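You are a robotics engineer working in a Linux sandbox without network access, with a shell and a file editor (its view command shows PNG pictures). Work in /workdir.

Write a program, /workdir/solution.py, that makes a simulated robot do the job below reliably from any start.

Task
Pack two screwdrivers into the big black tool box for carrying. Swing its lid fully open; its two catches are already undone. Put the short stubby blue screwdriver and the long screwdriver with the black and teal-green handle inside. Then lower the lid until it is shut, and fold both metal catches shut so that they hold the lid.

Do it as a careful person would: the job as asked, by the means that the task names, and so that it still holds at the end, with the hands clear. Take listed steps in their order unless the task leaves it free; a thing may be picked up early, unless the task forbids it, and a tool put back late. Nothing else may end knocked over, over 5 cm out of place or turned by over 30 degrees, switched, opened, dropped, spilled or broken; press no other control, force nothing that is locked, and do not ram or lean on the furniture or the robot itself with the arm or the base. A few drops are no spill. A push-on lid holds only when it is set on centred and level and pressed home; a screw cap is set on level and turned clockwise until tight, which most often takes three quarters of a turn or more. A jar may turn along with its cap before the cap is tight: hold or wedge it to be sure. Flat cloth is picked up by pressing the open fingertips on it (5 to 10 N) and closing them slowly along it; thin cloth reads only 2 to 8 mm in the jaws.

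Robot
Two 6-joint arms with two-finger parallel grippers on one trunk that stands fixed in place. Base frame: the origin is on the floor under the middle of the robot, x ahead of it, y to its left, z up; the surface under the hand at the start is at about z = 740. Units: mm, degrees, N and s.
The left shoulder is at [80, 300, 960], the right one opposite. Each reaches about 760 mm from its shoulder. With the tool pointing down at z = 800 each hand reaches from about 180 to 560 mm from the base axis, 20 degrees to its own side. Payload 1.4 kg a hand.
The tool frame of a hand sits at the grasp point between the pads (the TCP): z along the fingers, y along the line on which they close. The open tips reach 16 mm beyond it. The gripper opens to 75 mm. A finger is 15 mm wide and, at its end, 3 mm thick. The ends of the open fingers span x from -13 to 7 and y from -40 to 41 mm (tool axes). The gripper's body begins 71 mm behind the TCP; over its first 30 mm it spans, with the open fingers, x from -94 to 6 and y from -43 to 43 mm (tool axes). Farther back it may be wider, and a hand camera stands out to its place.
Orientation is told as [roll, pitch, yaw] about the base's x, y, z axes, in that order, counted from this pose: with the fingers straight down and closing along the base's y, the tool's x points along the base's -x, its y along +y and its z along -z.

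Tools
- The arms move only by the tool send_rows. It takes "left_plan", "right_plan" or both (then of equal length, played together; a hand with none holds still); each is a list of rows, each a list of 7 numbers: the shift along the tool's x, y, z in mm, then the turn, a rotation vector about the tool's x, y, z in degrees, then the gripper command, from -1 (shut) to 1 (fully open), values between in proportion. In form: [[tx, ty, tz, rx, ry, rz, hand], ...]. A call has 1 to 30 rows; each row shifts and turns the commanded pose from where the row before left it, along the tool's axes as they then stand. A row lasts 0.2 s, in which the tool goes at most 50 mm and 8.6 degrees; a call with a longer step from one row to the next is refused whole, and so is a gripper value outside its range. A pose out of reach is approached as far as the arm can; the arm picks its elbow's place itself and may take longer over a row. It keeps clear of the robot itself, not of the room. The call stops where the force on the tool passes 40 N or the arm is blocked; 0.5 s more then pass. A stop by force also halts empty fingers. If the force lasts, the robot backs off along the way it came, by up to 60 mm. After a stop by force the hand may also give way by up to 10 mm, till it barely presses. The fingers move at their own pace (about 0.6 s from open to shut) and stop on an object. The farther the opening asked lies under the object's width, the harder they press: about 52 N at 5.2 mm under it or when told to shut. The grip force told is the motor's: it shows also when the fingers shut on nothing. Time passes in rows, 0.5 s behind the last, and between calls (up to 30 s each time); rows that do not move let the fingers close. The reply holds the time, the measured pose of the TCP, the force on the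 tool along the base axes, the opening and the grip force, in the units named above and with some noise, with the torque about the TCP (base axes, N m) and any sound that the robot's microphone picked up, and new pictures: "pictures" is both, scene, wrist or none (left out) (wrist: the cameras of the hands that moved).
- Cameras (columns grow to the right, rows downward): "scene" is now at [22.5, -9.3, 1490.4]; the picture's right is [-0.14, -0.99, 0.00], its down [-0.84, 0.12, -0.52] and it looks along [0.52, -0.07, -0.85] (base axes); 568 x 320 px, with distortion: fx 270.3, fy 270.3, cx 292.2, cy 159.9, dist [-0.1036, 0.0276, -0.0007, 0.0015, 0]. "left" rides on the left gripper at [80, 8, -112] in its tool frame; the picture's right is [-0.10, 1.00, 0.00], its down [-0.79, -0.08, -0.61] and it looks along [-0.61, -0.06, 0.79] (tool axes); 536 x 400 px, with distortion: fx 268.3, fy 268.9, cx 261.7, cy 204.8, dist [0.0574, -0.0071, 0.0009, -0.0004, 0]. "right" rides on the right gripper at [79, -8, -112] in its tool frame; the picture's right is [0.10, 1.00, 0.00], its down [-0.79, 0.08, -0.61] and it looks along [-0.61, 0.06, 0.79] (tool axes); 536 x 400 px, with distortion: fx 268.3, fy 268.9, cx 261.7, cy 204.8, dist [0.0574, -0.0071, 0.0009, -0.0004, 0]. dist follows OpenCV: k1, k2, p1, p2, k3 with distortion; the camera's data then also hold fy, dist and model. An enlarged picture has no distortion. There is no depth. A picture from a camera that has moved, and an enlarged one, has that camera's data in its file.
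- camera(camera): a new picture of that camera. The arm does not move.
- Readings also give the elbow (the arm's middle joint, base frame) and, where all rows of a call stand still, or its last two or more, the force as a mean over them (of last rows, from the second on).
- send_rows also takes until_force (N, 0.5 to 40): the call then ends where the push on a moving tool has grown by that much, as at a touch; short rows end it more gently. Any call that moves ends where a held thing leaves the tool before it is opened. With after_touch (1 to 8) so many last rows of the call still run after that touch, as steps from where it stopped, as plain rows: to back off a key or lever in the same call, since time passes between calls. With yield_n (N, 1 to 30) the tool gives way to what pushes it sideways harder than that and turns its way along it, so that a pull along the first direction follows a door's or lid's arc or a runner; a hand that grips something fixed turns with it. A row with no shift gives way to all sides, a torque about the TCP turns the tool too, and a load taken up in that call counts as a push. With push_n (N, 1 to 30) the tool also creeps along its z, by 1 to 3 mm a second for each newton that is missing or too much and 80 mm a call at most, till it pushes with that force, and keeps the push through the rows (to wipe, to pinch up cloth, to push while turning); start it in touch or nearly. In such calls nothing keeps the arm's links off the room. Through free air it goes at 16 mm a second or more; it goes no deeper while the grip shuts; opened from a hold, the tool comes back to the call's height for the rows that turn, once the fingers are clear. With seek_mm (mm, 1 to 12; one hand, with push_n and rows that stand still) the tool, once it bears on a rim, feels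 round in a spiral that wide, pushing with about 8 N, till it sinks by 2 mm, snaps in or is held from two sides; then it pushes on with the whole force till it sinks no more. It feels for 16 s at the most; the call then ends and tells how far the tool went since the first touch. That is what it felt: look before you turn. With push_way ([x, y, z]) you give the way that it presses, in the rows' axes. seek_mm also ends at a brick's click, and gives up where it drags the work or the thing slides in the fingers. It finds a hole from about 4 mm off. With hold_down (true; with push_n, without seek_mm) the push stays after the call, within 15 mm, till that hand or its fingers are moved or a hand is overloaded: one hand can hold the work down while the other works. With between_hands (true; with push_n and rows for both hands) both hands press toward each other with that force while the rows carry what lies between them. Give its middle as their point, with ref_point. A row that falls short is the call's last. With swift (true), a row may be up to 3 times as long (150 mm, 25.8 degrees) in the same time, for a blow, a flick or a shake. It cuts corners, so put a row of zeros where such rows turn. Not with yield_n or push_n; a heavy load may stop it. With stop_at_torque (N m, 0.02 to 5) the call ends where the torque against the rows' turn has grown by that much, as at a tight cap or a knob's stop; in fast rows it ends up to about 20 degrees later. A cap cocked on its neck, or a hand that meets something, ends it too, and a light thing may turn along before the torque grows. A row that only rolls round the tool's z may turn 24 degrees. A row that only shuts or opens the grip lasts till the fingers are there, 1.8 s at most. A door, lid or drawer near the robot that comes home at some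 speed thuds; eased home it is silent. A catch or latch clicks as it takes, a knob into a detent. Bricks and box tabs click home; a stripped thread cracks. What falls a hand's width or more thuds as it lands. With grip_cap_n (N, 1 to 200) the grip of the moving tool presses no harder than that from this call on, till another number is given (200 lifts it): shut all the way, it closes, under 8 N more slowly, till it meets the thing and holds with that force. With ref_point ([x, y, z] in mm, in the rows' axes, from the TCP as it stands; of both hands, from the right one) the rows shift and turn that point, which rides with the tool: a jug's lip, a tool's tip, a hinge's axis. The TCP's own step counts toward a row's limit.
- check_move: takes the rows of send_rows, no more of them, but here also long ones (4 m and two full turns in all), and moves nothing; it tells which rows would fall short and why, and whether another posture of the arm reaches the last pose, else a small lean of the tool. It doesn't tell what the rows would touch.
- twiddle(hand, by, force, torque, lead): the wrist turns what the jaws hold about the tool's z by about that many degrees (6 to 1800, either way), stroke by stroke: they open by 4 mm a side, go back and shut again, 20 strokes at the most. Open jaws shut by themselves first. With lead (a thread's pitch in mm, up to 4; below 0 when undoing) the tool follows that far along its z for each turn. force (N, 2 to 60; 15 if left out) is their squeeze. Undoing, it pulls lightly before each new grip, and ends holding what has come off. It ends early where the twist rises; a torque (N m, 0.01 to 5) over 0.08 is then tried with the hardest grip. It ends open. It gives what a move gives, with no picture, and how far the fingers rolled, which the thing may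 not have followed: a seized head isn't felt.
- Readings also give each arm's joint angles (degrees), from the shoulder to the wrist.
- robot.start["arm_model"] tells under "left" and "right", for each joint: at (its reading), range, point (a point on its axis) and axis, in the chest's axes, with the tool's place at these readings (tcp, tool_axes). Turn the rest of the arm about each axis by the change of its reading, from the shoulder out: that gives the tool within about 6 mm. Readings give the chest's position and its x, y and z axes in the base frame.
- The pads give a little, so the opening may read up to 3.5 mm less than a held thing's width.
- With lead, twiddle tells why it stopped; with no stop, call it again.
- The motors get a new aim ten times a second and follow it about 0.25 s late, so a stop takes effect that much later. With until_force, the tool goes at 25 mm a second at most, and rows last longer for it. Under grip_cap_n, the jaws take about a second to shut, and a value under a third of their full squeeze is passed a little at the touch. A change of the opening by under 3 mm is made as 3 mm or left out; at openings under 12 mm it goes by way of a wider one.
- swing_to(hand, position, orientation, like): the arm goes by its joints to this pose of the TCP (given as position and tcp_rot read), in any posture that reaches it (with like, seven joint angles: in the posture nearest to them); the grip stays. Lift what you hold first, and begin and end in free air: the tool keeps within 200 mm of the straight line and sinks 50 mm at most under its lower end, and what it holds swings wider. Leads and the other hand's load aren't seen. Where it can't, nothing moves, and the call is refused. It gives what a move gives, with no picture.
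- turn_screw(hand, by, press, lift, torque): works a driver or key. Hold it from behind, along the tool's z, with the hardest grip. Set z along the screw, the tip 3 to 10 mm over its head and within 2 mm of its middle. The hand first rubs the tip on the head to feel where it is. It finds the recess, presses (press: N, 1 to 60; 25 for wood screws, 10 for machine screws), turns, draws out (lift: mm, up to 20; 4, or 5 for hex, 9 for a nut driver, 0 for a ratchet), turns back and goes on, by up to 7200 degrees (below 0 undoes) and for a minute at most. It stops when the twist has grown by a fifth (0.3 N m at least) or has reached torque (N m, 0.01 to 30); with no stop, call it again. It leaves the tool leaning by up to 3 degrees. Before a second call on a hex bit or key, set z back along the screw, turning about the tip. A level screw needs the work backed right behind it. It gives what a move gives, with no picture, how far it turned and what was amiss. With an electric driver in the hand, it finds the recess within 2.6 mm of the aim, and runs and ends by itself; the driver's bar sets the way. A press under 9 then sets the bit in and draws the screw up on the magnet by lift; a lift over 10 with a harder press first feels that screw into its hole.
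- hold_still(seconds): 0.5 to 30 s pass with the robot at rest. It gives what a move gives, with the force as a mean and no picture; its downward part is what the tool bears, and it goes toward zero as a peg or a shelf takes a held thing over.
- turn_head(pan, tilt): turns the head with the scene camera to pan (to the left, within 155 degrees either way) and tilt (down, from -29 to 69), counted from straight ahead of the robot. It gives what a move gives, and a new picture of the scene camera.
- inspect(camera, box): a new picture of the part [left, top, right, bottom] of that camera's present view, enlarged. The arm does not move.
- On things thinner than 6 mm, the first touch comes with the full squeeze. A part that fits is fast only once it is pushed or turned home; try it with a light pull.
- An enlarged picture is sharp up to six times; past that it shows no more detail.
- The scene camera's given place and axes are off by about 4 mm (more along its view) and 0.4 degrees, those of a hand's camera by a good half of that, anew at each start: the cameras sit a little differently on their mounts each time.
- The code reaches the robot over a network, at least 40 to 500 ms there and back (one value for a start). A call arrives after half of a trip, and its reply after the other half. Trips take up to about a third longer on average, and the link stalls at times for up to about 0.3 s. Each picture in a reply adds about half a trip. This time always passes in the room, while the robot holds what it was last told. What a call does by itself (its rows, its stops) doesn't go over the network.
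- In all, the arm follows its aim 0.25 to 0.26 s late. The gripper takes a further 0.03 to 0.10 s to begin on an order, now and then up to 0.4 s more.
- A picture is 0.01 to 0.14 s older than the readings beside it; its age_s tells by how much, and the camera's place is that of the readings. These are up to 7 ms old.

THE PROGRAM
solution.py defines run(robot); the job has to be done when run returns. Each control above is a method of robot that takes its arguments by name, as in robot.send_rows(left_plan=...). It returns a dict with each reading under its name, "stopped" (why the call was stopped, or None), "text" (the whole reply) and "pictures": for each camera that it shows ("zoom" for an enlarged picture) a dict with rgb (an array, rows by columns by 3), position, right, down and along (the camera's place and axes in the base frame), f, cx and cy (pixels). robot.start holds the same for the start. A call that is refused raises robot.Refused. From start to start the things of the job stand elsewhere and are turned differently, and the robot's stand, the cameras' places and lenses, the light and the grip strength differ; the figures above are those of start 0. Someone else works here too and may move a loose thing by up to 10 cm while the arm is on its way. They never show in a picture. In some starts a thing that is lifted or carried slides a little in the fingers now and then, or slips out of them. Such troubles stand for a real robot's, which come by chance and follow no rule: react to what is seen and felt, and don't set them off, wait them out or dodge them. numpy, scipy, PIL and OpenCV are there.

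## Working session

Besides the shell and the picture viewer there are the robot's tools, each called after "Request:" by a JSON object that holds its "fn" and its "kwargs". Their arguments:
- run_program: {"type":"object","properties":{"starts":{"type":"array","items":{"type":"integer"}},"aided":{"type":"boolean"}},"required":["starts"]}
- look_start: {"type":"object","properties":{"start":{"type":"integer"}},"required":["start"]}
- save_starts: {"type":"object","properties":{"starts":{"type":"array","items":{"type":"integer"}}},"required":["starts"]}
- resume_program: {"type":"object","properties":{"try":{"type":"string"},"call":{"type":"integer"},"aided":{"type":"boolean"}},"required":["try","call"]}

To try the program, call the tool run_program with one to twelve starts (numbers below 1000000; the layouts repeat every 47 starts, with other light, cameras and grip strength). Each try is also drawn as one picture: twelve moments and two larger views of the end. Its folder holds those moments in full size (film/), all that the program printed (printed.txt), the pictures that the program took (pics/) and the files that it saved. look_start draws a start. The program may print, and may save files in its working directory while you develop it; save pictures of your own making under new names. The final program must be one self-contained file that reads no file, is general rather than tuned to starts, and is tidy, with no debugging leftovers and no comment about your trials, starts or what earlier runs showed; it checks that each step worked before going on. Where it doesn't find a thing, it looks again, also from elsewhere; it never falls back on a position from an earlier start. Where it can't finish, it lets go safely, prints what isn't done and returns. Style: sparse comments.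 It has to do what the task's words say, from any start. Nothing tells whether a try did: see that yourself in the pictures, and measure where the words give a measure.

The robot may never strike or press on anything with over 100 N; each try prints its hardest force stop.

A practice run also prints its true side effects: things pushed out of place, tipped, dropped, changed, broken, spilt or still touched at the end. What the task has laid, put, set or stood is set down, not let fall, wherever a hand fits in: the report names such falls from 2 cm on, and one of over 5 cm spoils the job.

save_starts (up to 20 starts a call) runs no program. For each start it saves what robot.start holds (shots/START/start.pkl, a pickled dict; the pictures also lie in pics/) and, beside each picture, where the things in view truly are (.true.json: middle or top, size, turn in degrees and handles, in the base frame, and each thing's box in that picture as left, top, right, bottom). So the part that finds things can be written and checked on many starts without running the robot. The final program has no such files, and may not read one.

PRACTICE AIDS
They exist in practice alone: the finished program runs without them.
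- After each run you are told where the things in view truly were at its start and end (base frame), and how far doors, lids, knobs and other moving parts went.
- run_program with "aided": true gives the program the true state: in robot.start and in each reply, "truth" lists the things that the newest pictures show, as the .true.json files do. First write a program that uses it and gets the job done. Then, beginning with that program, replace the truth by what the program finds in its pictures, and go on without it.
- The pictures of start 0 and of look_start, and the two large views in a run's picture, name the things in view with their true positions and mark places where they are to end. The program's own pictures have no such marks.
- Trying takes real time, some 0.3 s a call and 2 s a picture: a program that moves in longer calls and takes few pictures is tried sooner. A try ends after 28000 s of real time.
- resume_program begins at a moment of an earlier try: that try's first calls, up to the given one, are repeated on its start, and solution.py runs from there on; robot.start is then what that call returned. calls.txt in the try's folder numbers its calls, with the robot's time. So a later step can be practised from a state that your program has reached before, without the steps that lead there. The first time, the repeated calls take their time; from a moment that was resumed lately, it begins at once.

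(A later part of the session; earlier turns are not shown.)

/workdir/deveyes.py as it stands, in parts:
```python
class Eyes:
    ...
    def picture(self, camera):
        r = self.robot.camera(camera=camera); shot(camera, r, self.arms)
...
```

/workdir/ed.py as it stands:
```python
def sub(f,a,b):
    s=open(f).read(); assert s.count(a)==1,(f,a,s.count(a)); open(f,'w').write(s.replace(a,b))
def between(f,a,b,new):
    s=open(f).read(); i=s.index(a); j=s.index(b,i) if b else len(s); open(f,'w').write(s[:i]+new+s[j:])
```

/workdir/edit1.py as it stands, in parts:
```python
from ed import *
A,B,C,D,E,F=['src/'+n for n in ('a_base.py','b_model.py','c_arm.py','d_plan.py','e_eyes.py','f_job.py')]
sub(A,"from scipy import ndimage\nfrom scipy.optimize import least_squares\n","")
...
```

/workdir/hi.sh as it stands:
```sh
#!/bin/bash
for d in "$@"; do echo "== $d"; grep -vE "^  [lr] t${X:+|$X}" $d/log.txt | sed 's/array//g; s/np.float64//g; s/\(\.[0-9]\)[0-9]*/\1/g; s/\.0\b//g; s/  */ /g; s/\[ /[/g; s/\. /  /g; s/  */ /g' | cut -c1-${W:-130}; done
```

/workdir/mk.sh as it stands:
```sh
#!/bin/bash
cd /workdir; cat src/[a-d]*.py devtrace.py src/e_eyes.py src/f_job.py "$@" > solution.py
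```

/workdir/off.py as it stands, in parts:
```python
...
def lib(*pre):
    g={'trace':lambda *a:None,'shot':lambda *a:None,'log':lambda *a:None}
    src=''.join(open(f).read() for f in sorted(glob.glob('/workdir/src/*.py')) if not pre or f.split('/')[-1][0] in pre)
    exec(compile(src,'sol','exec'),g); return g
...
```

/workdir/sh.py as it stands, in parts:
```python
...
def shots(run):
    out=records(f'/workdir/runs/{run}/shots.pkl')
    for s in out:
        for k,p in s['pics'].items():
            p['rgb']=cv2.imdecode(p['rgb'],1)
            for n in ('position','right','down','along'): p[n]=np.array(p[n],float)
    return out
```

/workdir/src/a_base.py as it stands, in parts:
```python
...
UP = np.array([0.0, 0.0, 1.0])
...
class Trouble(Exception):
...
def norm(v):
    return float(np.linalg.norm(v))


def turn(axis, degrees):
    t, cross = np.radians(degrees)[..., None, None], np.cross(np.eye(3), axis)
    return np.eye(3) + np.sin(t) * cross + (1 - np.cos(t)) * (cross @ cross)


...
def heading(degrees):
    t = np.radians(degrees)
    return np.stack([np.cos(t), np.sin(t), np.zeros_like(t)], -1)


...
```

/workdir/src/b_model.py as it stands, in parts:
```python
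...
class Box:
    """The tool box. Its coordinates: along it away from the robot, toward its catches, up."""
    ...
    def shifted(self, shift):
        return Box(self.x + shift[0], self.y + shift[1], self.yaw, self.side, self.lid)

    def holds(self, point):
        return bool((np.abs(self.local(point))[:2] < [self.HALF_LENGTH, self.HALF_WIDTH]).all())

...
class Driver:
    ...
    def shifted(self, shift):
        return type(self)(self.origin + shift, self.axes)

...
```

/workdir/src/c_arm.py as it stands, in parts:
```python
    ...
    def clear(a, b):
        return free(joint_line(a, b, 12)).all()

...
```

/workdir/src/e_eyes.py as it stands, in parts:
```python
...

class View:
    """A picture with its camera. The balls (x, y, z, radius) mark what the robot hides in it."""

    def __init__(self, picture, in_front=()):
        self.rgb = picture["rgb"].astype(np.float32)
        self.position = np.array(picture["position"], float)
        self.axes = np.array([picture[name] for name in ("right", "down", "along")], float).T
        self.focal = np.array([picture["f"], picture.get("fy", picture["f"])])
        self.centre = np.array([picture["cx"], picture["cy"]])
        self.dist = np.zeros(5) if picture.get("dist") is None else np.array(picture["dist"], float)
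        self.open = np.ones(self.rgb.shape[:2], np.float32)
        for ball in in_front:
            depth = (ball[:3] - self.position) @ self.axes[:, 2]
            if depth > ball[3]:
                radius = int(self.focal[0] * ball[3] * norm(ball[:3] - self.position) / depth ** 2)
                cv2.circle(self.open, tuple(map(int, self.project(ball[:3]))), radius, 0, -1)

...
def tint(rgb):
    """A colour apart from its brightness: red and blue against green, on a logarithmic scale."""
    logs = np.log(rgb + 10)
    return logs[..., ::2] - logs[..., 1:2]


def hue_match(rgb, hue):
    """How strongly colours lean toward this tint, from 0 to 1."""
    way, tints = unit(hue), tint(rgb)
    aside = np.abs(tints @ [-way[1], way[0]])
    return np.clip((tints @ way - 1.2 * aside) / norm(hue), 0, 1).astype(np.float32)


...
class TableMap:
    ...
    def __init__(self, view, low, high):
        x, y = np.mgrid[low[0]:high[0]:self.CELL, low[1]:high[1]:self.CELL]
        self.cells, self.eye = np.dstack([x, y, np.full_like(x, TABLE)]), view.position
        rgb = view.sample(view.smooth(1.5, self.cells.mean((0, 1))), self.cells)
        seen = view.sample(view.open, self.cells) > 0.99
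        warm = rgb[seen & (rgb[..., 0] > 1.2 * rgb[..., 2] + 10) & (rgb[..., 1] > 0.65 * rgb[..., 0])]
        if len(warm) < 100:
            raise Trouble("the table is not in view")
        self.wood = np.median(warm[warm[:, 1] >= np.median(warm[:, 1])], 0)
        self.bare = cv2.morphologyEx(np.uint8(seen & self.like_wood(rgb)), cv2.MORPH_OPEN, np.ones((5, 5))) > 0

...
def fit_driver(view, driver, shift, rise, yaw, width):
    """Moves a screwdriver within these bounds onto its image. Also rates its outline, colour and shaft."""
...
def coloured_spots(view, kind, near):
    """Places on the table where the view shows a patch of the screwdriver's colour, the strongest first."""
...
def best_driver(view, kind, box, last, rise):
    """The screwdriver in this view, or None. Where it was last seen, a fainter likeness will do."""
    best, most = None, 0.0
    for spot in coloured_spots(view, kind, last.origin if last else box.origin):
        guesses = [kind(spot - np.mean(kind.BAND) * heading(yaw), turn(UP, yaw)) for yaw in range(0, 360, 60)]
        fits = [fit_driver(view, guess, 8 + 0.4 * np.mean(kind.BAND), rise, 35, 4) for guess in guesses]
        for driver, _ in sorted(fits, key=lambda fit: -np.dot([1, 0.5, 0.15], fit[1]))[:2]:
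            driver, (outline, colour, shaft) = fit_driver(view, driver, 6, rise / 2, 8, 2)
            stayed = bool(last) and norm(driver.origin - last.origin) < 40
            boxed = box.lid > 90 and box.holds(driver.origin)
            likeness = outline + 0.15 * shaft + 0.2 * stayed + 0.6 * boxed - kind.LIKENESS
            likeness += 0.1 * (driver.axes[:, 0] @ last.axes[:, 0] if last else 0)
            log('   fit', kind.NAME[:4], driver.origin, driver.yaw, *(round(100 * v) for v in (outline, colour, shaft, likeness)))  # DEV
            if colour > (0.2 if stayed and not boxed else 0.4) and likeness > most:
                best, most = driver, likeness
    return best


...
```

```bash
cd /workdir; cat > edit2.py <<'EOF'
from ed import *
A,B,C,D,E,F=['src/'+n for n in ('a_base.py','b_model.py','c_arm.py','d_plan.py','e_eyes.py','f_job.py')]
sub(E,'''        self.rgb = picture["rgb"].astype(np.float32)
''','''        self.rgb = balanced(picture["rgb"].astype(np.float32))
''')
sub(E,'''def hue_match(rgb, hue):''','''def wood_colour(rgb):
    """The colour of well-lit wood among these, or None where there is hardly any."""
    red, green, blue = np.moveaxis(rgb, -1, 0)
    warm = rgb[(red > 1.3 * blue + 10) & (green > 0.65 * red) & (red < 250)]
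    return np.median(warm[warm[:, 1] >= np.median(warm[:, 1])], 0) if len(warm) > 0.02 * red.size else None


def balanced(rgb):
    """Takes out a camera's colour cast, judged by the table's wood."""
    wood = wood_colour(rgb[::3, ::3])
    red, blue = (0, 0) if wood is None else np.clip(WOOD - tint(wood), -0.08, 0.08)
    return rgb * np.exp([red, 0, blue], dtype=np.float32)


def hue_match(rgb, hue):''')
sub(E,'''class View:''','''WOOD = np.array([0.15, -0.3])


class View:''')
sub(E,'''        warm = rgb[seen & (rgb[..., 0] > 1.2 * rgb[..., 2] + 10) & (rgb[..., 1] > 0.65 * rgb[..., 0])]
        if len(warm) < 100:
            raise Trouble("the table is not in view")
        self.wood = np.median(warm[warm[:, 1] >= np.median(warm[:, 1])], 0)
''','''        self.wood = wood_colour(rgb[seen])
        if self.wood is None:
            raise Trouble("the table is not in view")
''')
sub(E,'''    for spot in coloured_spots(view, kind, last.origin if last else box.origin):
        guesses = [kind(spot - np.mean(kind.BAND) * heading(yaw), turn(UP, yaw)) for yaw in range(0, 360, 60)]
        fits = [fit_driver(view, guess, 8 + 0.4 * np.mean(kind.BAND), rise, 35, 4) for guess in guesses]
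''','''    band, near = np.mean(kind.BAND), last.origin if last else box.origin
    groups = [[fit_driver(view, kind(spot - band * heading(yaw), turn(UP, yaw)), 8 + 0.4 * band, rise, 35, 4)
               for yaw in range(0, 360, 60)] for spot in coloured_spots(view, kind, near)]
    if last:
        groups.append([fit_driver(view, kind(last.origin, turn(UP, last.yaw)), 28, rise, 20, 4)])
    for fits in groups:
''')
sub(E,"if colour > (0.2 if stayed and not boxed else 0.4) and likeness > most:","if colour > (0.12 if stayed and not boxed else 0.35) and likeness > most:")
EOF
python edit2.py; cat > q2.py <<'EOF'
from off import *
from sh import shots
import cv2,glob,sys
g=lib('a','b','c','d','e'); globals().update(g)
np.set_printoptions(precision=0,suppress=True,linewidth=200)
def truebox(T):
    c = np.array(T['tool box']['centre']); a = np.array(T['tool box left catch']['pivot']); b = np.array(T['tool box right catch']['pivot'])
    d = (b - a) * np.sign((b - a)[0])
    return Box(c[0], c[1], np.degrees(np.arctan2(d[1], d[0])), 1 if (a + b)[1] / 2 > c[1] else -1, T['tool box lid']['now'])
def truedriver(T, kind):
    t = T['stubby screwdriver' if kind is Stubby else 'screwdriver']
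    yaw = (t['yaw'] - 90 + 90) % 180 - 90
    return kind(np.array(t['centre']) - (16 if kind is Stubby else 70) * heading(yaw), turn(UP, yaw))
if __name__=='__main__':
  L=[]
  g['log']=lambda *a:L.append(a)
  runs=sorted(r.split('/')[-2] for r in glob.glob(sys.argv[1]+'/shots.pkl'))
  for run in runs:
    for i,s in enumerate(shots(run)):
        T=s['truth']
        if 'stubby screwdriver' not in T or 'right' not in s['pics'] or s['width'][1]<40: continue
        for kind in Stubby,Long:
            d=truedriver(T,kind); box=truebox(T)
            l=(d.origin-s['p'][1])@s['R'][1]
            if norm(d.origin-s['p'][1])>190 or l[2]<40 or abs(l[1])>60: continue
            v=View(s['pics']['right']); v.position-=9*UP
            res=[]
            for last in d.shifted([8,-8,0]),None:
                L.clear(); r=best_driver(v,kind,box,last,20)
                res.append(f"{r and (r.origin-d.origin)} {r and round(r.yaw-d.yaw)} {[a[4:] for a in L if r and a[2] is r.origin]} other {max([a[7] for a in L if norm(a[2]-d.origin)>35]+[-99])}")
            print(run,i,kind.NAME[:4],'B' if box.holds(d.origin) else ' ',' | '.join(res))
EOF
OMP_NUM_THREADS=1 python q2.py 'runs/02[49]*'
```

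```text
024_start10 8 stub   [ -1.   6. -18.] -5 [(64, 96, 28, 43)] other -99 | [ -5.   5. -15.] -179 [(64, 83, -1, 9)] other -99
024_start10 20 stub   [ -0.   1. -16.] -3 [(69, 94, 54, 52)] other -25 | [ -5.  -0. -12.] -3 [(66, 95, 50, 19)] other -33
024_start10 32 stub   None None [] other -99 | None None [] other -99
024_start10 36 stub   None None [] other -99 | None None [] other -99
024_start10 40 stub   None None [] other -29 | None None [] other -99
024_start10 44 stub   None None [] other -30 | None None [] other -99
024_start10 48 stub   None None [] other -32 | None None [] other -99
024_start17 10 stub   [-10.  -1.  -4.] 0 [(66, 49, 28, 45)] other -99 | [-10.   0.  -5.] -179 [(66, 41, 79, 23)] other -99
024_start17 13 stub B None None [] other 21 | None None [] other -99
024_start17 17 long   [ 2. -1. -9.] -1 [(57, 86, 52, 65)] other -6 | [  5.  -0. -11.] -1 [(55, 88, 54, 34)] other 4
024_start17 20 long B [ 12.   4. -18.] -1 [(55, 82, 99, 130)] other 48 | [ 12.   4. -18.] -1 [(55, 83, 99, 100)] other 58
024_start27 4 stub   [-3.  6.  2.] 0 [(65, 82, 46, 46)] other -99 | [-9.  4.  5.] -173 [(68, 73, 28, 17)] other -99
024_start27 13 stub   [-10.   2.   3.] -1 [(59, 51, 21, 37)] other -29 | [-9.  3.  2.] -185 [(56, 39, 68, 11)] other -34
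024_start27 16 stub B None None [] other 37 | None None [] other -42
024_start27 20 long   [ 2.  9. -6.] 2 [(48, 75, 18, 51)] other -14 | [ 2.  9. -6.] 1 [(48, 76, 19, 21)] other -4
024_start27 23 long B [ 17.  10. -16.] 1 [(24, 83, 91, 97)] other -99 | [ 17.  10. -16.] 1 [(24, 82, 93, 67)] other -99
024_start3 10 stub   [ -9.  -3. -16.] 5 [(69, 94, 57, 53)] other -20 | [-12.  -3. -14.] 5 [(68, 94, 54, 21)] other -15
024_start3 13 stub B None None [] other -99 | None None [] other -99
024_start3 17 long   [ -2.  -7. -28.] 3 [(60, 68, 40, 66)] other -19 | [-18.  -8. -14.] 4 [(40, 85, 45, 17)] other -10
024_start3 20 long B [  4. -17. -18.] 3 [(14, 88, 71, 85)] other 26 | [-20. -16.  -1.] 3 [(13, 82, 51, 50)] other 35
024_start39 13 stub   [-3.  4. -5.] -4 [(67, 92, 70, 53)] other -34 | [-3.  4. -5.] -4 [(67, 93, 68, 23)] other -12
024_start39 16 stub B [ 31.  22. -23.] 5 [(-4, 99, 58, 19)] other 19 | [18. 19. -6.] -176 [(2, 99, 0, 7)] other -99
024_start39 23 long   [ 5.  1. -8.] -2 [(52, 85, 19, 54)] other -11 | [ 5.  1. -7.] -2 [(51, 87, 20, 24)] other -1
024_start39 26 stub B [-3.  5. -2.] 0 [(16, 97, 46, 58)] other -99 | [-3.  6. -2.] 0 [(16, 97, 46, 28)] other -99
024_start39 26 long B [-8.  6.  7.] -2 [(24, 97, 79, 96)] other 35 | [-8.  6.  8.] -2 [(24, 98, 78, 66)] other 45
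024_start39 34 long B None None [] other -99 | None None [] other -99
024_start45 10 stub   [ -2.   1. -18.] -1 [(66, 91, 47, 48)] other -99 | [ -3.   1. -18.] -176 [(70, 86, -7, 14)] other -99
024_start45 13 stub B None None [] other -49 | None None [] other -55
024_start45 17 long   [  5.  -3. -26.] 2 [(55, 66, 44, 62)] other -15 | [ -3.  -4. -17.] 2 [(47, 75, 31, 21)] other -6
024_start45 20 long B [ -2.  -8. -16.] 2 [(28, 83, 79, 100)] other 34 | [-17. -11.   2.] 2 [(23, 87, 73, 64)] other 44
024_start45 28 long B None None [] other 22 | None None [] other -99
029_start94 12 stub   [-9.  3. -2.] 1 [(67, 79, 45, 48)] other -34 | [-10.   3.  -1.] 1 [(66, 80, 45, 18)] other -38
029_start94 17 stub B [-10.   6.   1.] 7 [(35, 97, 74, 81)] other -14 | [-11.   6.   2.] 6 [(35, 96, 73, 51)] other -11
029_start94 20 long   [-1.  3. -2.] 2 [(48, 86, 31, 52)] other -11 | [-0.  3. -3.] 2 [(48, 86, 30, 22)] other -1
029_start94 25 long B [-15.  -5.  17.] 4 [(25, 85, 98, 100)] other 42 | [-15.  -5.  17.] 4 [(25, 85, 96, 70)] other 52
029_start94 33 long B None None [] other -99 | None None [] other -99
029_start95 13 stub   [ -1.  -0. -11.] 0 [(69, 75, 10, 46)] other -25 | [ -5.  -0. -10.] 179 [(70, 62, 27, 19)] other -24
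029_start95 18 stub B [-14.  -6.   6.] 0 [(35, 92, 57, 78)] other -11 | [-16.  -6.   7.] 0 [(35, 92, 56, 48)] other -21
029_start95 21 long   [  9.  -2. -17.] 1 [(55, 75, 45, 62)] other -8 | [  8.  -2. -17.] 1 [(56, 75, 44, 32)] other 2
029_start95 26 stub B [-4. -3. -6.] 1 [(39, 89, 80, 86)] other -25 | [-5. -3. -5.] 0 [(39, 89, 81, 56)] other -30
029_start95 26 long B [-8. -8.  1.] 1 [(33, 92, 47, 100)] other -99 | [-8. -8.  1.] 1 [(33, 92, 47, 70)] other -99
029_start95 34 stub B None None [] other -99 | None None [] other -99
029_start96 0 long   [11.  2. -6.] 0 [(54, 77, 55, 62)] other -13 | [11.  2. -6.] 0 [(54, 76, 56, 32)] other -1
029_start96 12 stub   [2. 7. 3.] 1 [(69, 48, 61, 54)] other -99 | [ 4.  7. -1.] -177 [(71, 44, 52, 24)] other -99
029_start96 19 stub   [-1.  7.  4.] -1 [(69, 51, 39, 50)] other -18 | [-2.  8.  3.] 180 [(71, 40, 24, 20)] other -29
029_start96 23 stub   [-2.  9.  5.] -2 [(67, 74, 42, 48)] other -99 | [-4. 10.  5.] -178 [(71, 69, 17, 18)] other -99
029_start96 27 stub   [0. 4. 5.] -2 [(68, 53, 36, 49)] other -30 | [-1.  4.  5.] 180 [(72, 41, 29, 21)] other -21
029_start96 31 stub   [-3.  8.  5.] -2 [(66, 78, 35, 47)] other -99 | [-4.  9.  5.] -180 [(70, 72, 14, 17)] other -99
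029_start96 35 stub   [-0.  4.  4.] -2 [(67, 56, 59, 51)] other -99 | [1. 4. 4.] -3 [(68, 56, 59, 22)] other -22
029_start96 38 stub   [-1.  5.  6.] -2 [(69, 21, 37, 50)] other -99 | None None [] other -21
029_start96 42 stub   [-3.  9.  5.] -2 [(68, 70, 42, 49)] other -99 | [-3.  9.  5.] -2 [(67, 70, 43, 19)] other -99
029_start97 13 stub   [ -8.  -2. -20.] 4 [(64, 92, 1, 39)] other -49 | [-16.  -4. -15.] -176 [(59, 75, 47, 11)] other -42
029_start97 21 long   [ -2.  -4. -22.] 3 [(45, 93, 46, 52)] other -17 | [-16.  -6. -15.] 4 [(40, 86, 42, 16)] other -6
029_start97 26 stub B [  6.   2. -29.] 59 [(8, 39, 1, 38)] other 54 | [  2.   0. -24.] 59 [(8, 39, 4, 14)] other -99
```

```bash
cd /workdir; python - <<'EOF'
from ed import *
E='src/e_eyes.py'
sub(E,"if colour > (0.12 if stayed and not boxed else 0.35) and likeness > most:","if colour > (0.12 if stayed and outline > 0.4 else 0.35) and likeness > most:")
EOF
./mk.sh; X="   fit|   seen" ./hi.sh runs/029_start95 runs/029_start97; grep -h "seen box" runs/029_start9[57]/log.txt | sed 's/.*ERR//' | tr '\n' ' ' | sed 's/  */ /g'
```

```text
== runs/029_start95
bound -334.8
box [571.4 83.5 740 ] -4.9 27.3 -320.8 47.8
located stubby screwdriver [593.5 -91.2 755 ] 0 ERR [-0.5 -1.2 0 ] 0.3
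located long screwdriver [408 -181.9 756 ] 4 ERR [1.9 -0.1 0 ] 0.4
grip 6.4 [30 45.6 0.4 69.8] 62
offset [1.7 2.6 0.3]
offset [8.7 16.2 -12.1]
bar offsets {np.True_: (-21.8)} [12.4 16 -16.9]
pick stubby screwdriver 0.1 37 0 [2.1 2 0 ]
sighted [588.3 -91.1 747 ] 0 ERR [-5.7 -1.1 -8 ] 0.1
grasp miss [4.1 2.2 -1.7]
put 0.1 [15.7 6.1 3.7 -8.6 4.4 16.2]
put miss [-0.2 0.8 -6.3]
lookout [562 81.6 760.2] 0.3 [2 29.2 6.2 162.5]
packed [551.6 82.3 766.6] 13 ERR [-15.8 -6.1 7.6] -0.2 [-8.6 4.4 20.2] [-19 4.3 26.6]
pick long screwdriver 0 28 -36 [0.1 0 0.5]
sighted [414 -183.6 738.6] 5 ERR [7.8 -1.7 -17.4] 0.7
grasp miss [13.4 4.5 4.7]
put 17.3 [-20.5 -5 34 -8.8 -43.1 16.6]
put miss [-3.2 -4.3 -14.2]
lookout [564.3 129.7 766.5] 0.5 [8.3 32.1 9.2 161 ]
packed [556.6 126.5 758.5] -23 ERR [-6.9 -7.1 -1.5] 1.5 [-8.8 -43.1 26.5] [-16.3 -39.5 18.5]
grip 5.9 [30 45.8 -0.4 71.9] 44
offset [1.3 5.9 -19.5]
bar offsets {np.True_: (-21.8), np.False_: (-1.8)} [-2.3 2 -7.8]
pinch 0 0 [38.1 -0.3 0 0 ]
tips [([-108., 73., 154.]), ([-109., 131., 107.])]
squeeze 65 134 15.2 1
pinch 1 1.5 [40.2 37.9 0.7 -0.4]
tips [([110., 73., 151.]), ([111., 130., 103.])]
squeeze 65 134 6.1 2
drift [0.4 0.2 0 ]
== runs/029_start97
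bound -373.8
box [691 69.8 740 ] -6.2 34.7 125.2 -216
located stubby screwdriver [599.9 -142.8 755 ] 2 ERR [5.9 -2.8 0 ] 2.2
located long screwdriver [412.1 -234.2 756 ] 4 ERR [6 -2.3 0 ] 0.3
grip 8.2 [-46 44.9 41 98.4] 44
offset [-1.1 -3.2 -2.7]
offset [4.8 -18.6 -28.4]
bar offsets {np.True_: (-25)} [5.8 -17.3 -30.8]
pick stubby screwdriver 3.8 37 0 [2.9 15.3 0 ]
sighted [572.6 -146.7 743.7] 10 ERR [-21.4 -6.7 -11.3] 9.6
grasp miss [0.3 -1.3 -5.2]
put 27.4 [2.8 4.7 -10.6 -129.1 -17.1 29.9]
put miss [2.3 -0.8 -3.7]
lookout [556.9 63.3 759.9] 13.5 [70 16.3 -19.5 205.4]
packed [581.3 46.8 736.5] -10 ERR [-1.5 -14.2 -22.5] 7.8 [-129.1 -17.1 19.9] [-102.9 -30.5 -3.5]
pick long screwdriver 0 37 -36 [0 -0.3 1 ]
sighted [389.3 -238.1 741 ] 8 ERR [-16.8 -6.2 -15 ] 3.9
grasp miss [2 -7.5 -4.4]
put 39.7 [0.3 -1 29.6 -97.9 52.8 17.6]
put miss [1.1 -2.4 -5.4]
lookout [595.9 127.9 771.5] 3.6 [63 29.6 -19.2 177.9]
packed [614.6 127.9 736.2] -4 ERR [-2.3 -17.1 -23.8] 4.9 [-97.9 52.8 31.5] [-79.3 54.9 -3.8]
grip 7 [-46 44.8 38.1 97.3] 62
offset [0.9 1.5 -27.3]
bar offsets {np.True_: (-25), np.False_: (-1.9)} [5.9 -0.6 -3.4]
pinch 0 0.7 [38.6 25.4 -0.7 -0.3]
tips [([-108., 68., 159.]), ([-105., 124., 109.])]
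squeeze 65 134 10.7 1
pulls {0: (1839.5), 20: (559.9), 40: (47.4), 60: (19.7), 80: (12.7), 100: (8.1), 120: (4.3)}
grip 8 [-46 44.7 40.9 97.8] 44
bar offsets {np.True_: (-25), np.False_: (-9.3)} [5.2 -10.9 -2.2]
pinch 1 5.8 [35.2 43.2 -9.4 -6.8]
tips [([100., 67., 166.]), ([116., 126., 123.])]
squeeze 65 134 6.8 2
drift [-116.5 10.2 0 ]
grip 8.1 [-46 44.9 41 97.6] 44
bar offsets {np.True_: (-25), np.False_: (-10.3)} [7.1 -9.2 -6.4]
 [-2.1 -3.6] 0.5 0.0 [-1.7 -4. ] 0.6 0.0 [-5.8 -1.7] 1.7 -1.3 [-6.4 -1.8] 2.4 -3.1 [-6.5 -1.8] 2.0 -2.8 [-6.5 -2.7] 1.9 -2.3 [-6.6 -2.4] 2.0 -2.6 [-6.2 -2.3] 1.9 -2.5 [-5.2 -3.5] 1.7 -1.6 [-5.3 -4. ] 1.6 -1.4 [-5.5 -4.5] 1.7 -1.4 [-6. -2.1] 1.9 -2.5 [-5.2 -2.9] 1.9 -2.2 [-5.9 -5.4] 1.6 -0.9 [-6.4 -2.4] 2.0 -2.6 [-2.1 -5.1] 0.3 0.0 [-4.8 -4.9] 0.5 0.0 [-3.7 -4.6] 0.5 0.0 [-2.1 -3.5] 0.6 0.0 [-3.3 -4.4] 0.3 0.0 [-4.2 -3.7] 1.0 0.0 [ 3.7 -0.9] 0.2 0.0 [ 2.2 -1.9] 1.0 0.0 [ 3.9 -2.6] 0.1 0.1 [ 3. -2.9] 0.1 0.0 [ 2.9 -2.9] 0.1 0.0 [ 2.9 -2.9] 0.1 0.0 [ 2.8 -2.9] 0.1 0.0 [ 2.8 -2.9] 0.1 0.0 [ 2.1 -3.2] 0.2 0.0 [ 3. -3.1] 0.2 0.0 [ 2.9 -3.1] 0.2 0.0 [ 3. -2.8] 0.2 0.0 [ 3.1 -3.8] 0.4 0.0 [ 3. -3.2] 0.3 0.0 [ 3.6 -2.8] 0.2 0.0 [ 2.7 -1.4] 1.1 0.0 [ 3.9 -0.9] 0.1 0.0 [ 4.5 -0.5] -0.1 0.0 [ 4.1 -0.7] -0.1 0.0 [ 2.3 -0.9] 1.2 0.0 [ 2.8 -1. ] 0.3 0.0 [ 3.4 -0.3] 0.3 0.0 [ 3.1 -0.9] 0.3 0.0 [ 3.1 -1.3] 0.2 0.0 [ 3.7 -1.1] 0.1 0.0 
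```

Request:
{"fn": "run_program", "kwargs": {"starts": [96,98,99,100,101,102], "aided": true}}

```text
start 96: the program ran to its end; ended at 300 s after 122 calls; force stops 0; side effects: none; picture: runs/030_start96/film.png
truly, at the start (base frame, mm): tool box lid middle [620.0, 102.0, 896.0], turned to -0.0 degrees (shut 0.0, open 105.0); stubby screwdriver middle [660.0, -90.0, 755.0], turned 90.0 degrees; tool box middle [621.0, 107.0, 801.0], turned -10.0 degrees; screwdriver middle [526.0, -177.0, 756.0], turned 94.0 degrees; tool box left catch middle [490.0, 1.0, 835.0], turned to 60.0 degrees (shut 0.0, open 60.0); tool box right catch middle [707.0, -37.0, 835.0], turned to 60.0 degrees (shut 0.0, open 60.0); dusting brush middle [455.0, 370.0, 748.0], turned -178.0 degrees; washer middle [490.0, -225.0, 741.0], turned 90.0 degrees; washer bag middle [498.0, -260.0, 748.0]; washer middle [501.0, -237.0, 741.0], turned 90.0 degrees; warranty leaflet middle [435.0, -101.0, 740.0], its own corners [[481.0, -163.0, 740.0], [478.0, -38.0, 740.0], [388.0, -40.0, 740.0], [391.0, -165.0, 741.0]], 100% lying open; sponge middle [420.0, 470.0, 756.0]; fan connector middle [552.0, -285.0, 743.0], turned 173.0 degrees; fan lead middle [583.0, -222.0, 742.0]; computer middle [529.0, -486.0, 922.0], turned 85.0 degrees; case fan rotor middle [642.0, -257.0, 753.0], turned to -0.0 degrees (shut 0.0, open 360.0)
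truly, at the end (base frame, mm): tool box lid middle [622.0, 108.0, 896.0], turned to -0.0 degrees (shut 0.0, open 105.0); tool box middle [623.0, 113.0, 801.0], turned -10.0 degrees; tool box left catch middle [496.0, 25.0, 854.0], turned to 0.0 degrees (shut 0.0, open 60.0); tool box right catch middle [712.0, -13.0, 854.0], turned to 0.0 degrees (shut 0.0, open 60.0); dusting brush middle [455.0, 370.0, 748.0], turned -178.0 degrees; sponge middle [420.0, 470.0, 756.0]; washer bag middle [498.0, -260.0, 748.0]; warranty leaflet middle [437.0, -101.0, 740.0], its own corners [[483.0, -162.0, 740.0], [480.0, -37.0, 741.0], [390.0, -40.0, 740.0], [393.0, -165.0, 740.0]], 100% lying open; supply switch middle [371.0, -474.0, 800.0], turned to -10.0 degrees (shut -10.0, open 10.0); computer middle [529.0, -486.0, 922.0], turned 85.0 degrees; fan connector middle [552.0, -285.0, 743.0], turned 173.0 degrees; spray bottle middle [425.0, 625.0, 875.0], turned 110.0 degrees; fan lead middle [583.0, -222.0, 742.0]; case fan rotor middle [642.0, -257.0, 753.0], turned to -0.0 degrees (shut 0.0, open 360.0); case fan middle [642.0, -257.0, 752.0], turned 118.0 degrees; drive dock middle [656.0, 400.0, 773.0], turned 90.0 degrees
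truly, parts that move: tool box lid turns from 0 (shut) to 105 (open) degrees: -0 at the start, -0 to 105 on the way, -0 at the end; tool box left catch turns from 0 (shut) to 60 (open) degrees: 60 at the start, 0 to 60 on the way, 0 at the end; tool box right catch turns from 0 (shut) to 60 (open) degrees: 60 at the start, 0 to 60 on the way, 0 at the end; case fan rotor turns from 0 (shut) to 360 (open) degrees: -0 at the start, -0 to -0 on the way, -0 at the end; supply switch turns from -10 (shut) to 10 (open) degrees: -10 at the start, -10 to -10 on the way, -10 at the end; dock switch turns from -10 (shut) to 10 (open) degrees: -10 at the start, -10 to -10 on the way, -10 at the end; spray bottle trigger turns from 0 (shut) to 20 (open) degrees: -0 at the start, -0 to -0 on the way, -0 at the end; speed dial turns from 0 (shut) to 270 (open) degrees: 0 at the start, 0 to 0 on the way, 0 at the end
Both screwdrivers are in the box, its lid is shut and both catches have clicked.

start 98: the program ran to its end; ended at 384 s after 154 calls; force stops 0; side effects: none; picture: runs/030_start98/film.png
truly, at the start (base frame, mm): tool box lid middle [631.0, 45.0, 896.0], turned to -0.0 degrees (shut 0.0, open 105.0); stubby screwdriver middle [660.0, -140.0, 755.0], turned 90.0 degrees; tool box middle [631.0, 40.0, 801.0], turned 174.0 degrees; screwdriver middle [526.0, -227.0, 756.0], turned 94.0 degrees; tool box left catch middle [753.0, 155.0, 835.0], turned to 60.0 degrees (shut 0.0, open 60.0); tool box right catch middle [534.0, 177.0, 835.0], turned to 60.0 degrees (shut 0.0, open 60.0); dusting brush middle [455.0, 320.0, 748.0], turned -178.0 degrees; washer bag middle [498.0, -310.0, 748.0]; washer middle [490.0, -275.0, 741.0],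 turned 90.0 degrees; sponge middle [420.0, 420.0, 756.0]; warranty leaflet middle [435.0, -151.0, 740.0], its own corners [[481.0, -213.0, 740.0], [478.0, -88.0, 740.0], [388.0, -90.0, 740.0], [391.0, -215.0, 741.0]], 100% lying open; fan connector middle [552.0, -335.0, 743.0], turned 173.0 degrees; fan lead middle [583.0, -272.0, 742.0]; computer middle [529.0, -536.0, 922.0], turned 85.0 degrees; case fan rotor middle [642.0, -307.0, 753.0], turned to -0.0 degrees (shut 0.0, open 360.0); case fan middle [642.0, -307.0, 752.0], turned 118.0 degrees
truly, at the end (base frame, mm): tool box lid middle [632.0, 49.0, 896.0], turned to -0.0 degrees (shut 0.0, open 105.0); tool box middle [632.0, 44.0, 801.0], turned 173.0 degrees; tool box left catch middle [754.0, 140.0, 854.0], turned to 0.0 degrees (shut 0.0, open 60.0); tool box right catch middle [535.0, 166.0, 854.0], turned to 0.0 degrees (shut 0.0, open 60.0); sponge middle [420.0, 420.0, 756.0]; dusting brush middle [455.0, 320.0, 748.0], turned -178.0 degrees; warranty leaflet middle [446.0, -162.0, 740.0], its own corners [[491.0, -225.0, 740.0], [491.0, -100.0, 741.0], [401.0, -100.0, 740.0], [401.0, -225.0, 740.0]], 100% lying open; washer bag middle [498.0, -310.0, 748.0]; supply switch middle [371.0, -524.0, 800.0], turned to -10.0 degrees (shut -10.0, open 10.0); spray bottle middle [425.0, 575.0, 875.0], turned 110.0 degrees; computer middle [529.0, -536.0, 922.0], turned 85.0 degrees; fan connector middle [552.0, -335.0, 743.0], turned 173.0 degrees; fan lead middle [583.0, -272.0, 742.0]; dock cord middle [574.0, 487.0, 746.0]; case fan rotor middle [642.0, -307.0, 753.0], turned to -0.0 degrees (shut 0.0, open 360.0); case fan middle [642.0, -307.0, 752.0], turned 118.0 degrees
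truly, parts that move: tool box lid turns from 0 (shut) to 105 (open) degrees: -0 at the start, -0 to 105 on the way, -0 at the end; tool box left catch turns from 0 (shut) to 60 (open) degrees: 60 at the start, 0 to 60 on the way, 0 at the end; tool box right catch turns from 0 (shut) to 60 (open) degrees: 60 at the start, -0 to 60 on the way, 0 at the end; case fan rotor turns from 0 (shut) to 360 (open) degrees: -0 at the start, -0 to -0 on the way, -0 at the end; speed dial turns from 0 (shut) to 270 (open) degrees: 0 at the start, 0 to 0 on the way, 0 at the end; tester switch turns from -10 (shut) to 10 (open) degrees: -10 at the start, -10 to -10 on the way, -10 at the end; dock switch turns from -10 (shut) to 10 (open) degrees: -10 at the start, -10 to -10 on the way, -10 at the end; supply switch turns from -10 (shut) to 10 (open) degrees: -10 at the start, -10 to -10 on the way, -10 at the end
Both screwdrivers are in the box, its lid is shut and both catches have clicked.

start 99: the program ran to its end; ended at 316 s after 125 calls; force stops 0; side effects: none; picture: runs/030_start99/film.png
truly, at the start (base frame, mm): tool box lid middle [547.0, 89.0, 896.0], turned to -0.0 degrees (shut 0.0, open 105.0); stubby screwdriver middle [560.0, -140.0, 755.0], turned 90.0 degrees; tool box middle [547.0, 84.0, 801.0], turned -176.0 degrees; screwdriver middle [426.0, -227.0, 756.0], turned 94.0 degrees; tool box left catch middle [647.0, 219.0, 835.0], turned to 60.0 degrees (shut 0.0, open 60.0); tool box right catch middle [428.0, 202.0, 835.0], turned to 60.0 degrees (shut 0.0, open 60.0); washer bag middle [398.0, -310.0, 748.0]; washer middle [401.0, -287.0, 741.0], turned 90.0 degrees; washer middle [390.0, -275.0, 741.0], turned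 90.0 degrees; dusting brush middle [355.0, 320.0, 748.0], turned -178.0 degrees; fan connector middle [452.0, -335.0, 743.0], turned 173.0 degrees; fan lead middle [483.0, -272.0, 742.0]; sponge middle [320.0, 420.0, 756.0]; case fan rotor middle [542.0, -307.0, 753.0], turned to -0.0 degrees (shut 0.0, open 360.0); drive dock middle [556.0, 350.0, 773.0], turned 90.0 degrees; case fan middle [542.0, -307.0, 752.0], turned 118.0 degrees
truly, at the end (base frame, mm): tool box lid middle [550.0, 78.0, 896.0], turned to -0.0 degrees (shut 0.0, open 105.0); tool box middle [550.0, 73.0, 801.0], turned -176.0 degrees; tool box left catch middle [653.0, 189.0, 854.0], turned to 0.0 degrees (shut 0.0, open 60.0); tool box right catch middle [433.0, 175.0, 854.0], turned to 0.0 degrees (shut 0.0, open 60.0); central radiator screw middle [410.0, -408.0, 989.0], turned to 720.0 degrees (shut 720.0, open 0.0); dusting brush middle [355.0, 320.0, 748.0], turned -178.0 degrees; spray bottle trigger middle [338.0, 541.0, 965.0], turned to -0.0 degrees (shut 0.0, open 20.0); sponge middle [320.0, 420.0, 756.0]; washer bag middle [398.0, -310.0, 748.0]; washer middle [390.0, -275.0, 741.0], turned 90.0 degrees; computer middle [429.0, -536.0, 922.0], turned 85.0 degrees; warranty leaflet middle [345.0, -160.0, 740.0], its own corners [[393.0, -220.0, 740.0], [388.0, -95.0, 741.0], [298.0, -99.0, 740.0], [303.0, -224.0, 740.0]], 100% lying open; fan connector middle [452.0, -335.0, 743.0], turned 173.0 degrees; fan lead middle [483.0, -272.0, 742.0]; spray bottle middle [325.0, 575.0, 875.0], turned 110.0 degrees; case fan rotor middle [542.0, -307.0, 753.0], turned to -0.0 degrees (shut 0.0, open 360.0)
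truly, parts that move: tool box lid turns from 0 (shut) to 105 (open) degrees: -0 at the start, -0 to 105 on the way, -0 at the end; tool box left catch turns from 0 (shut) to 60 (open) degrees: 60 at the start, 0 to 60 on the way, 0 at the end; tool box right catch turns from 0 (shut) to 60 (open) degrees: 60 at the start, -0 to 60 on the way, 0 at the end; case fan rotor turns from 0 (shut) to 360 (open) degrees: -0 at the start, -0 to -0 on the way, -0 at the end; central radiator screw turns from 720 (shut) to 0 (open) degrees: 720 at the start, 720 to 720 on the way, 720 at the end; dock switch turns from -10 (shut) to 10 (open) degrees: -10 at the start, -10 to -10 on the way, -10 at the end; speed dial turns from 0 (shut) to 270 (open) degrees: 0 at the start, 0 to 0 on the way, 0 at the end; tester switch turns from -10 (shut) to 10 (open) degrees: -10 at the start, -10 to -10 on the way, -10 at the end
Both screwdrivers are in the box, its lid is shut and both catches have clicked.

start 100: the program ran to its end; ended at 442 s after 169 calls; force stops 0; side effects: none; picture: runs/030_start100/film.png
truly, at the start (base frame, mm): tool box lid middle [528.0, 77.0, 896.0], turned to -0.0 degrees (shut 0.0, open 105.0); stubby screwdriver middle [560.0, -140.0, 755.0], turned 90.0 degrees; tool box middle [528.0, 82.0, 801.0], turned 4.0 degrees; screwdriver middle [426.0, -227.0, 756.0], turned 94.0 degrees; tool box left catch middle [428.0, -53.0, 835.0], turned to 60.0 degrees (shut 0.0, open 60.0); tool box right catch middle [647.0, -36.0, 835.0], turned to 60.0 degrees (shut 0.0, open 60.0); washer bag middle [398.0, -310.0, 748.0]; washer middle [401.0, -287.0, 741.0], turned 90.0 degrees; washer middle [390.0, -275.0, 741.0],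 turned 90.0 degrees; dusting brush middle [355.0, 320.0, 748.0], turned -178.0 degrees; fan connector middle [452.0, -335.0, 743.0], turned 173.0 degrees; fan lead middle [483.0, -272.0, 742.0]; sponge middle [320.0, 420.0, 756.0]; case fan rotor middle [542.0, -307.0, 753.0], turned to -0.0 degrees (shut 0.0, open 360.0); case fan middle [542.0, -307.0, 752.0], turned 118.0 degrees; drive dock middle [556.0, 350.0, 773.0], turned 90.0 degrees
truly, at the end (base frame, mm): tool box lid middle [531.0, 93.0, 896.0], turned to -0.0 degrees (shut 0.0, open 105.0); tool box middle [531.0, 98.0, 801.0], turned 6.0 degrees; tool box left catch middle [432.0, -22.0, 854.0], turned to 0.0 degrees (shut 0.0, open 60.0); tool box right catch middle [651.0, 0.0, 854.0], turned to 0.0 degrees (shut 0.0, open 60.0); spray bottle trigger middle [338.0, 541.0, 965.0], turned to -0.0 degrees (shut 0.0, open 20.0); central radiator screw middle [410.0, -408.0, 989.0], turned to 720.0 degrees (shut 720.0, open 0.0); sponge middle [320.0, 420.0, 756.0]; spray bottle middle [325.0, 575.0, 875.0], turned 110.0 degrees; dusting brush middle [355.0, 320.0, 748.0], turned -178.0 degrees; washer bag middle [398.0, -310.0, 748.0]; washer middle [390.0, -275.0, 741.0], turned 90.0 degrees; warranty leaflet middle [341.0, -159.0, 740.0], its own corners [[387.0, -220.0, 740.0], [384.0, -95.0, 741.0], [294.0, -97.0, 740.0], [297.0, -222.0, 740.0]], 100% lying open; computer middle [429.0, -536.0, 922.0], turned 85.0 degrees; fan connector middle [452.0, -335.0, 743.0], turned 173.0 degrees; supply switch middle [271.0, -524.0, 800.0], turned to -10.0 degrees (shut -10.0, open 10.0); dock cord middle [474.0, 487.0, 746.0]
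truly, parts that move: tool box lid turns from 0 (shut) to 105 (open) degrees: -0 at the start, -0 to 105 on the way, -0 at the end; tool box left catch turns from 0 (shut) to 60 (open) degrees: 60 at the start, 0 to 60 on the way, 0 at the end; tool box right catch turns from 0 (shut) to 60 (open) degrees: 60 at the start, 0 to 60 on the way, 0 at the end; case fan rotor turns from 0 (shut) to 360 (open) degrees: -0 at the start, -0 to -0 on the way, -0 at the end; central radiator screw turns from 720 (shut) to 0 (open) degrees: 720 at the start, 720 to 720 on the way, 720 at the end; dock switch turns from -10 (shut) to 10 (open) degrees: -10 at the start, -10 to -10 on the way, -10 at the end; speed dial turns from 0 (shut) to 270 (open) degrees: 0 at the start, 0 to 0 on the way, 0 at the end; spray bottle trigger turns from 0 (shut) to 20 (open) degrees: -0 at the start, -0 to -0 on the way, -0 at the end
Hitch: the catch does not click.
Both screwdrivers are in the box, its lid is shut and both catches have clicked.

start 101: the program ran to its end; ended at 330 s after 120 calls; force stops 0; side effects: none; picture: runs/030_start101/film.png
truly, at the start (base frame, mm): tool box lid middle [560.0, 82.0, 896.0], turned to -0.0 degrees (shut 0.0, open 105.0); stubby screwdriver middle [560.0, -140.0, 755.0], turned 90.0 degrees; tool box middle [560.0, 77.0, 801.0], turned -175.0 degrees; screwdriver middle [426.0, -227.0, 756.0], turned 94.0 degrees; tool box left catch middle [658.0, 213.0, 835.0], turned to 60.0 degrees (shut 0.0, open 60.0); tool box right catch middle [439.0, 194.0, 835.0], turned to 60.0 degrees (shut 0.0, open 60.0); washer bag middle [398.0, -310.0, 748.0]; washer middle [401.0, -287.0, 741.0], turned 90.0 degrees; washer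 middle [390.0, -275.0, 741.0], turned 90.0 degrees; dusting brush middle [355.0, 320.0, 748.0], turned -178.0 degrees; fan connector middle [452.0, -335.0, 743.0], turned 173.0 degrees; fan lead middle [483.0, -272.0, 742.0]; sponge middle [320.0, 420.0, 756.0]; case fan rotor middle [542.0, -307.0, 753.0], turned to -0.0 degrees (shut 0.0, open 360.0); drive dock middle [556.0, 350.0, 773.0], turned 90.0 degrees; case fan middle [542.0, -307.0, 752.0], turned 118.0 degrees
truly, at the end (base frame, mm): tool box lid middle [561.0, 74.0, 896.0], turned to -0.0 degrees (shut 0.0, open 105.0); tool box middle [561.0, 69.0, 801.0], turned -175.0 degrees; tool box left catch middle [660.0, 188.0, 854.0], turned to 0.0 degrees (shut 0.0, open 60.0); tool box right catch middle [441.0, 167.0, 854.0], turned to 0.0 degrees (shut 0.0, open 60.0); central radiator screw middle [410.0, -408.0, 989.0], turned to 720.0 degrees (shut 720.0, open 0.0); dusting brush middle [355.0, 320.0, 748.0], turned -178.0 degrees; sponge middle [320.0, 420.0, 756.0]; washer bag middle [398.0, -310.0, 748.0]; washer middle [390.0, -275.0, 741.0], turned 90.0 degrees; washer middle [401.0, -287.0, 741.0], turned 90.0 degrees; warranty leaflet middle [336.0, -165.0, 740.0], its own corners [[382.0, -226.0, 740.0], [380.0, -101.0, 741.0], [290.0, -103.0, 740.0], [292.0, -228.0, 740.0]], 100% lying open; computer middle [429.0, -536.0, 922.0], turned 85.0 degrees; fan connector middle [452.0, -335.0, 743.0], turned 173.0 degrees; fan lead middle [483.0, -272.0, 742.0]; spray bottle middle [325.0, 575.0, 875.0], turned 110.0 degrees; drive dock middle [556.0, 350.0, 773.0], turned 90.0 degrees
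truly, parts that move: tool box lid turns from 0 (shut) to 105 (open) degrees: -0 at the start, -0 to 105 on the way, -0 at the end; tool box left catch turns from 0 (shut) to 60 (open) degrees: 60 at the start, 0 to 60 on the way, 0 at the end; tool box right catch turns from 0 (shut) to 60 (open) degrees: 60 at the start, 0 to 60 on the way, 0 at the end; case fan rotor turns from 0 (shut) to 360 (open) degrees: -0 at the start, -0 to -0 on the way, -0 at the end; central radiator screw turns from 720 (shut) to 0 (open) degrees: 720 at the start, 720 to 720 on the way, 720 at the end; dock switch turns from -10 (shut) to 10 (open) degrees: -10 at the start, -10 to -10 on the way, -10 at the end; speed dial turns from 0 (shut) to 270 (open) degrees: 0 at the start, 0 to 0 on the way, 0 at the end; tester switch turns from -10 (shut) to 10 (open) degrees: -10 at the start, -10 to -10 on the way, -10 at the end
Both screwdrivers are in the box, its lid is shut and both catches have clicked.

start 102: the program ran to its end; ended at 344 s after 126 calls; force stops 0; side effects: none; picture: runs/030_start102/film.png
truly, at the start (base frame, mm): tool box lid middle [636.0, 28.0, 896.0], turned to -0.0 degrees (shut 0.0, open 105.0); stubby screwdriver middle [660.0, -190.0, 755.0], turned 90.0 degrees; tool box middle [636.0, 33.0, 801.0], turned -4.0 degrees; screwdriver middle [526.0, -277.0, 756.0], turned 94.0 degrees; tool box left catch middle [518.0, -86.0, 835.0], turned to 60.0 degrees (shut 0.0, open 60.0); tool box right catch middle [737.0, -101.0, 835.0], turned to 60.0 degrees (shut 0.0, open 60.0); sponge middle [420.0, 370.0, 756.0]; dusting brush middle [455.0, 270.0, 748.0], turned -178.0 degrees; washer middle [490.0, -325.0, 741.0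], turned 90.0 degrees; washer bag middle [498.0, -360.0, 748.0]; warranty leaflet middle [435.0, -201.0, 740.0], its own corners [[481.0, -263.0, 740.0], [478.0, -138.0, 740.0], [388.0, -140.0, 740.0], [391.0, -265.0, 741.0]], 100% lying open; spray bottle trigger middle [438.0, 491.0, 965.0], turned to -0.0 degrees (shut 0.0, open 20.0); spray bottle middle [425.0, 525.0, 875.0], turned 110.0 degrees; fan lead middle [583.0, -322.0, 742.0]; dock cord middle [574.0, 437.0, 746.0]; drive dock middle [656.0, 300.0, 773.0], turned 90.0 degrees
truly, at the end (base frame, mm): tool box lid middle [637.0, 31.0, 896.0], turned to -0.0 degrees (shut 0.0, open 105.0); tool box middle [637.0, 36.0, 801.0], turned -4.0 degrees; tool box left catch middle [520.0, -65.0, 854.0], turned to 0.0 degrees (shut 0.0, open 60.0); tool box right catch middle [739.0, -80.0, 854.0], turned to 0.0 degrees (shut 0.0, open 60.0); sponge middle [420.0, 370.0, 756.0]; central radiator screw middle [510.0, -458.0, 989.0], turned to 720.0 degrees (shut 720.0, open 0.0); dusting brush middle [455.0, 270.0, 748.0], turned -178.0 degrees; spray bottle middle [425.0, 525.0, 875.0], turned 110.0 degrees; warranty leaflet middle [451.0, -213.0, 740.0], its own corners [[497.0, -274.0, 740.0], [494.0, -149.0, 741.0], [404.0, -152.0, 740.0], [407.0, -277.0, 740.0]], 100% lying open; washer bag middle [498.0, -360.0, 748.0]; supply switch middle [371.0, -574.0, 800.0], turned to -10.0 degrees (shut -10.0, open 10.0); computer middle [529.0, -586.0, 922.0], turned 85.0 degrees; fan connector middle [552.0, -385.0, 743.0], turned 173.0 degrees; fan lead middle [583.0, -322.0, 742.0]; dock cord middle [574.0, 437.0, 746.0]; drive dock middle [656.0, 300.0, 773.0], turned 90.0 degrees
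truly, parts that move: tool box lid turns from 0 (shut) to 105 (open) degrees: -0 at the start, -0 to 105 on the way, -0 at the end; tool box left catch turns from 0 (shut) to 60 (open) degrees: 60 at the start, 0 to 60 on the way, 0 at the end; tool box right catch turns from 0 (shut) to 60 (open) degrees: 60 at the start, 0 to 60 on the way, 0 at the end; spray bottle trigger turns from 0 (shut) to 20 (open) degrees: -0 at the start, -0 to -0 on the way, -0 at the end; case fan rotor turns from 0 (shut) to 360 (open) degrees: -0 at the start, -0 to -0 on the way, -0 at the end; speed dial turns from 0 (shut) to 270 (open) degrees: 0 at the start, 0 to 0 on the way, 0 at the end; tester switch turns from -10 (shut) to 10 (open) degrees: -10 at the start, -10 to -10 on the way, -10 at the end; dock switch turns from -10 (shut) to 10 (open) degrees: -10 at the start, -10 to -10 on the way, -10 at the end
Both screwdrivers are in the box, its lid is shut and both catches have clicked.
```

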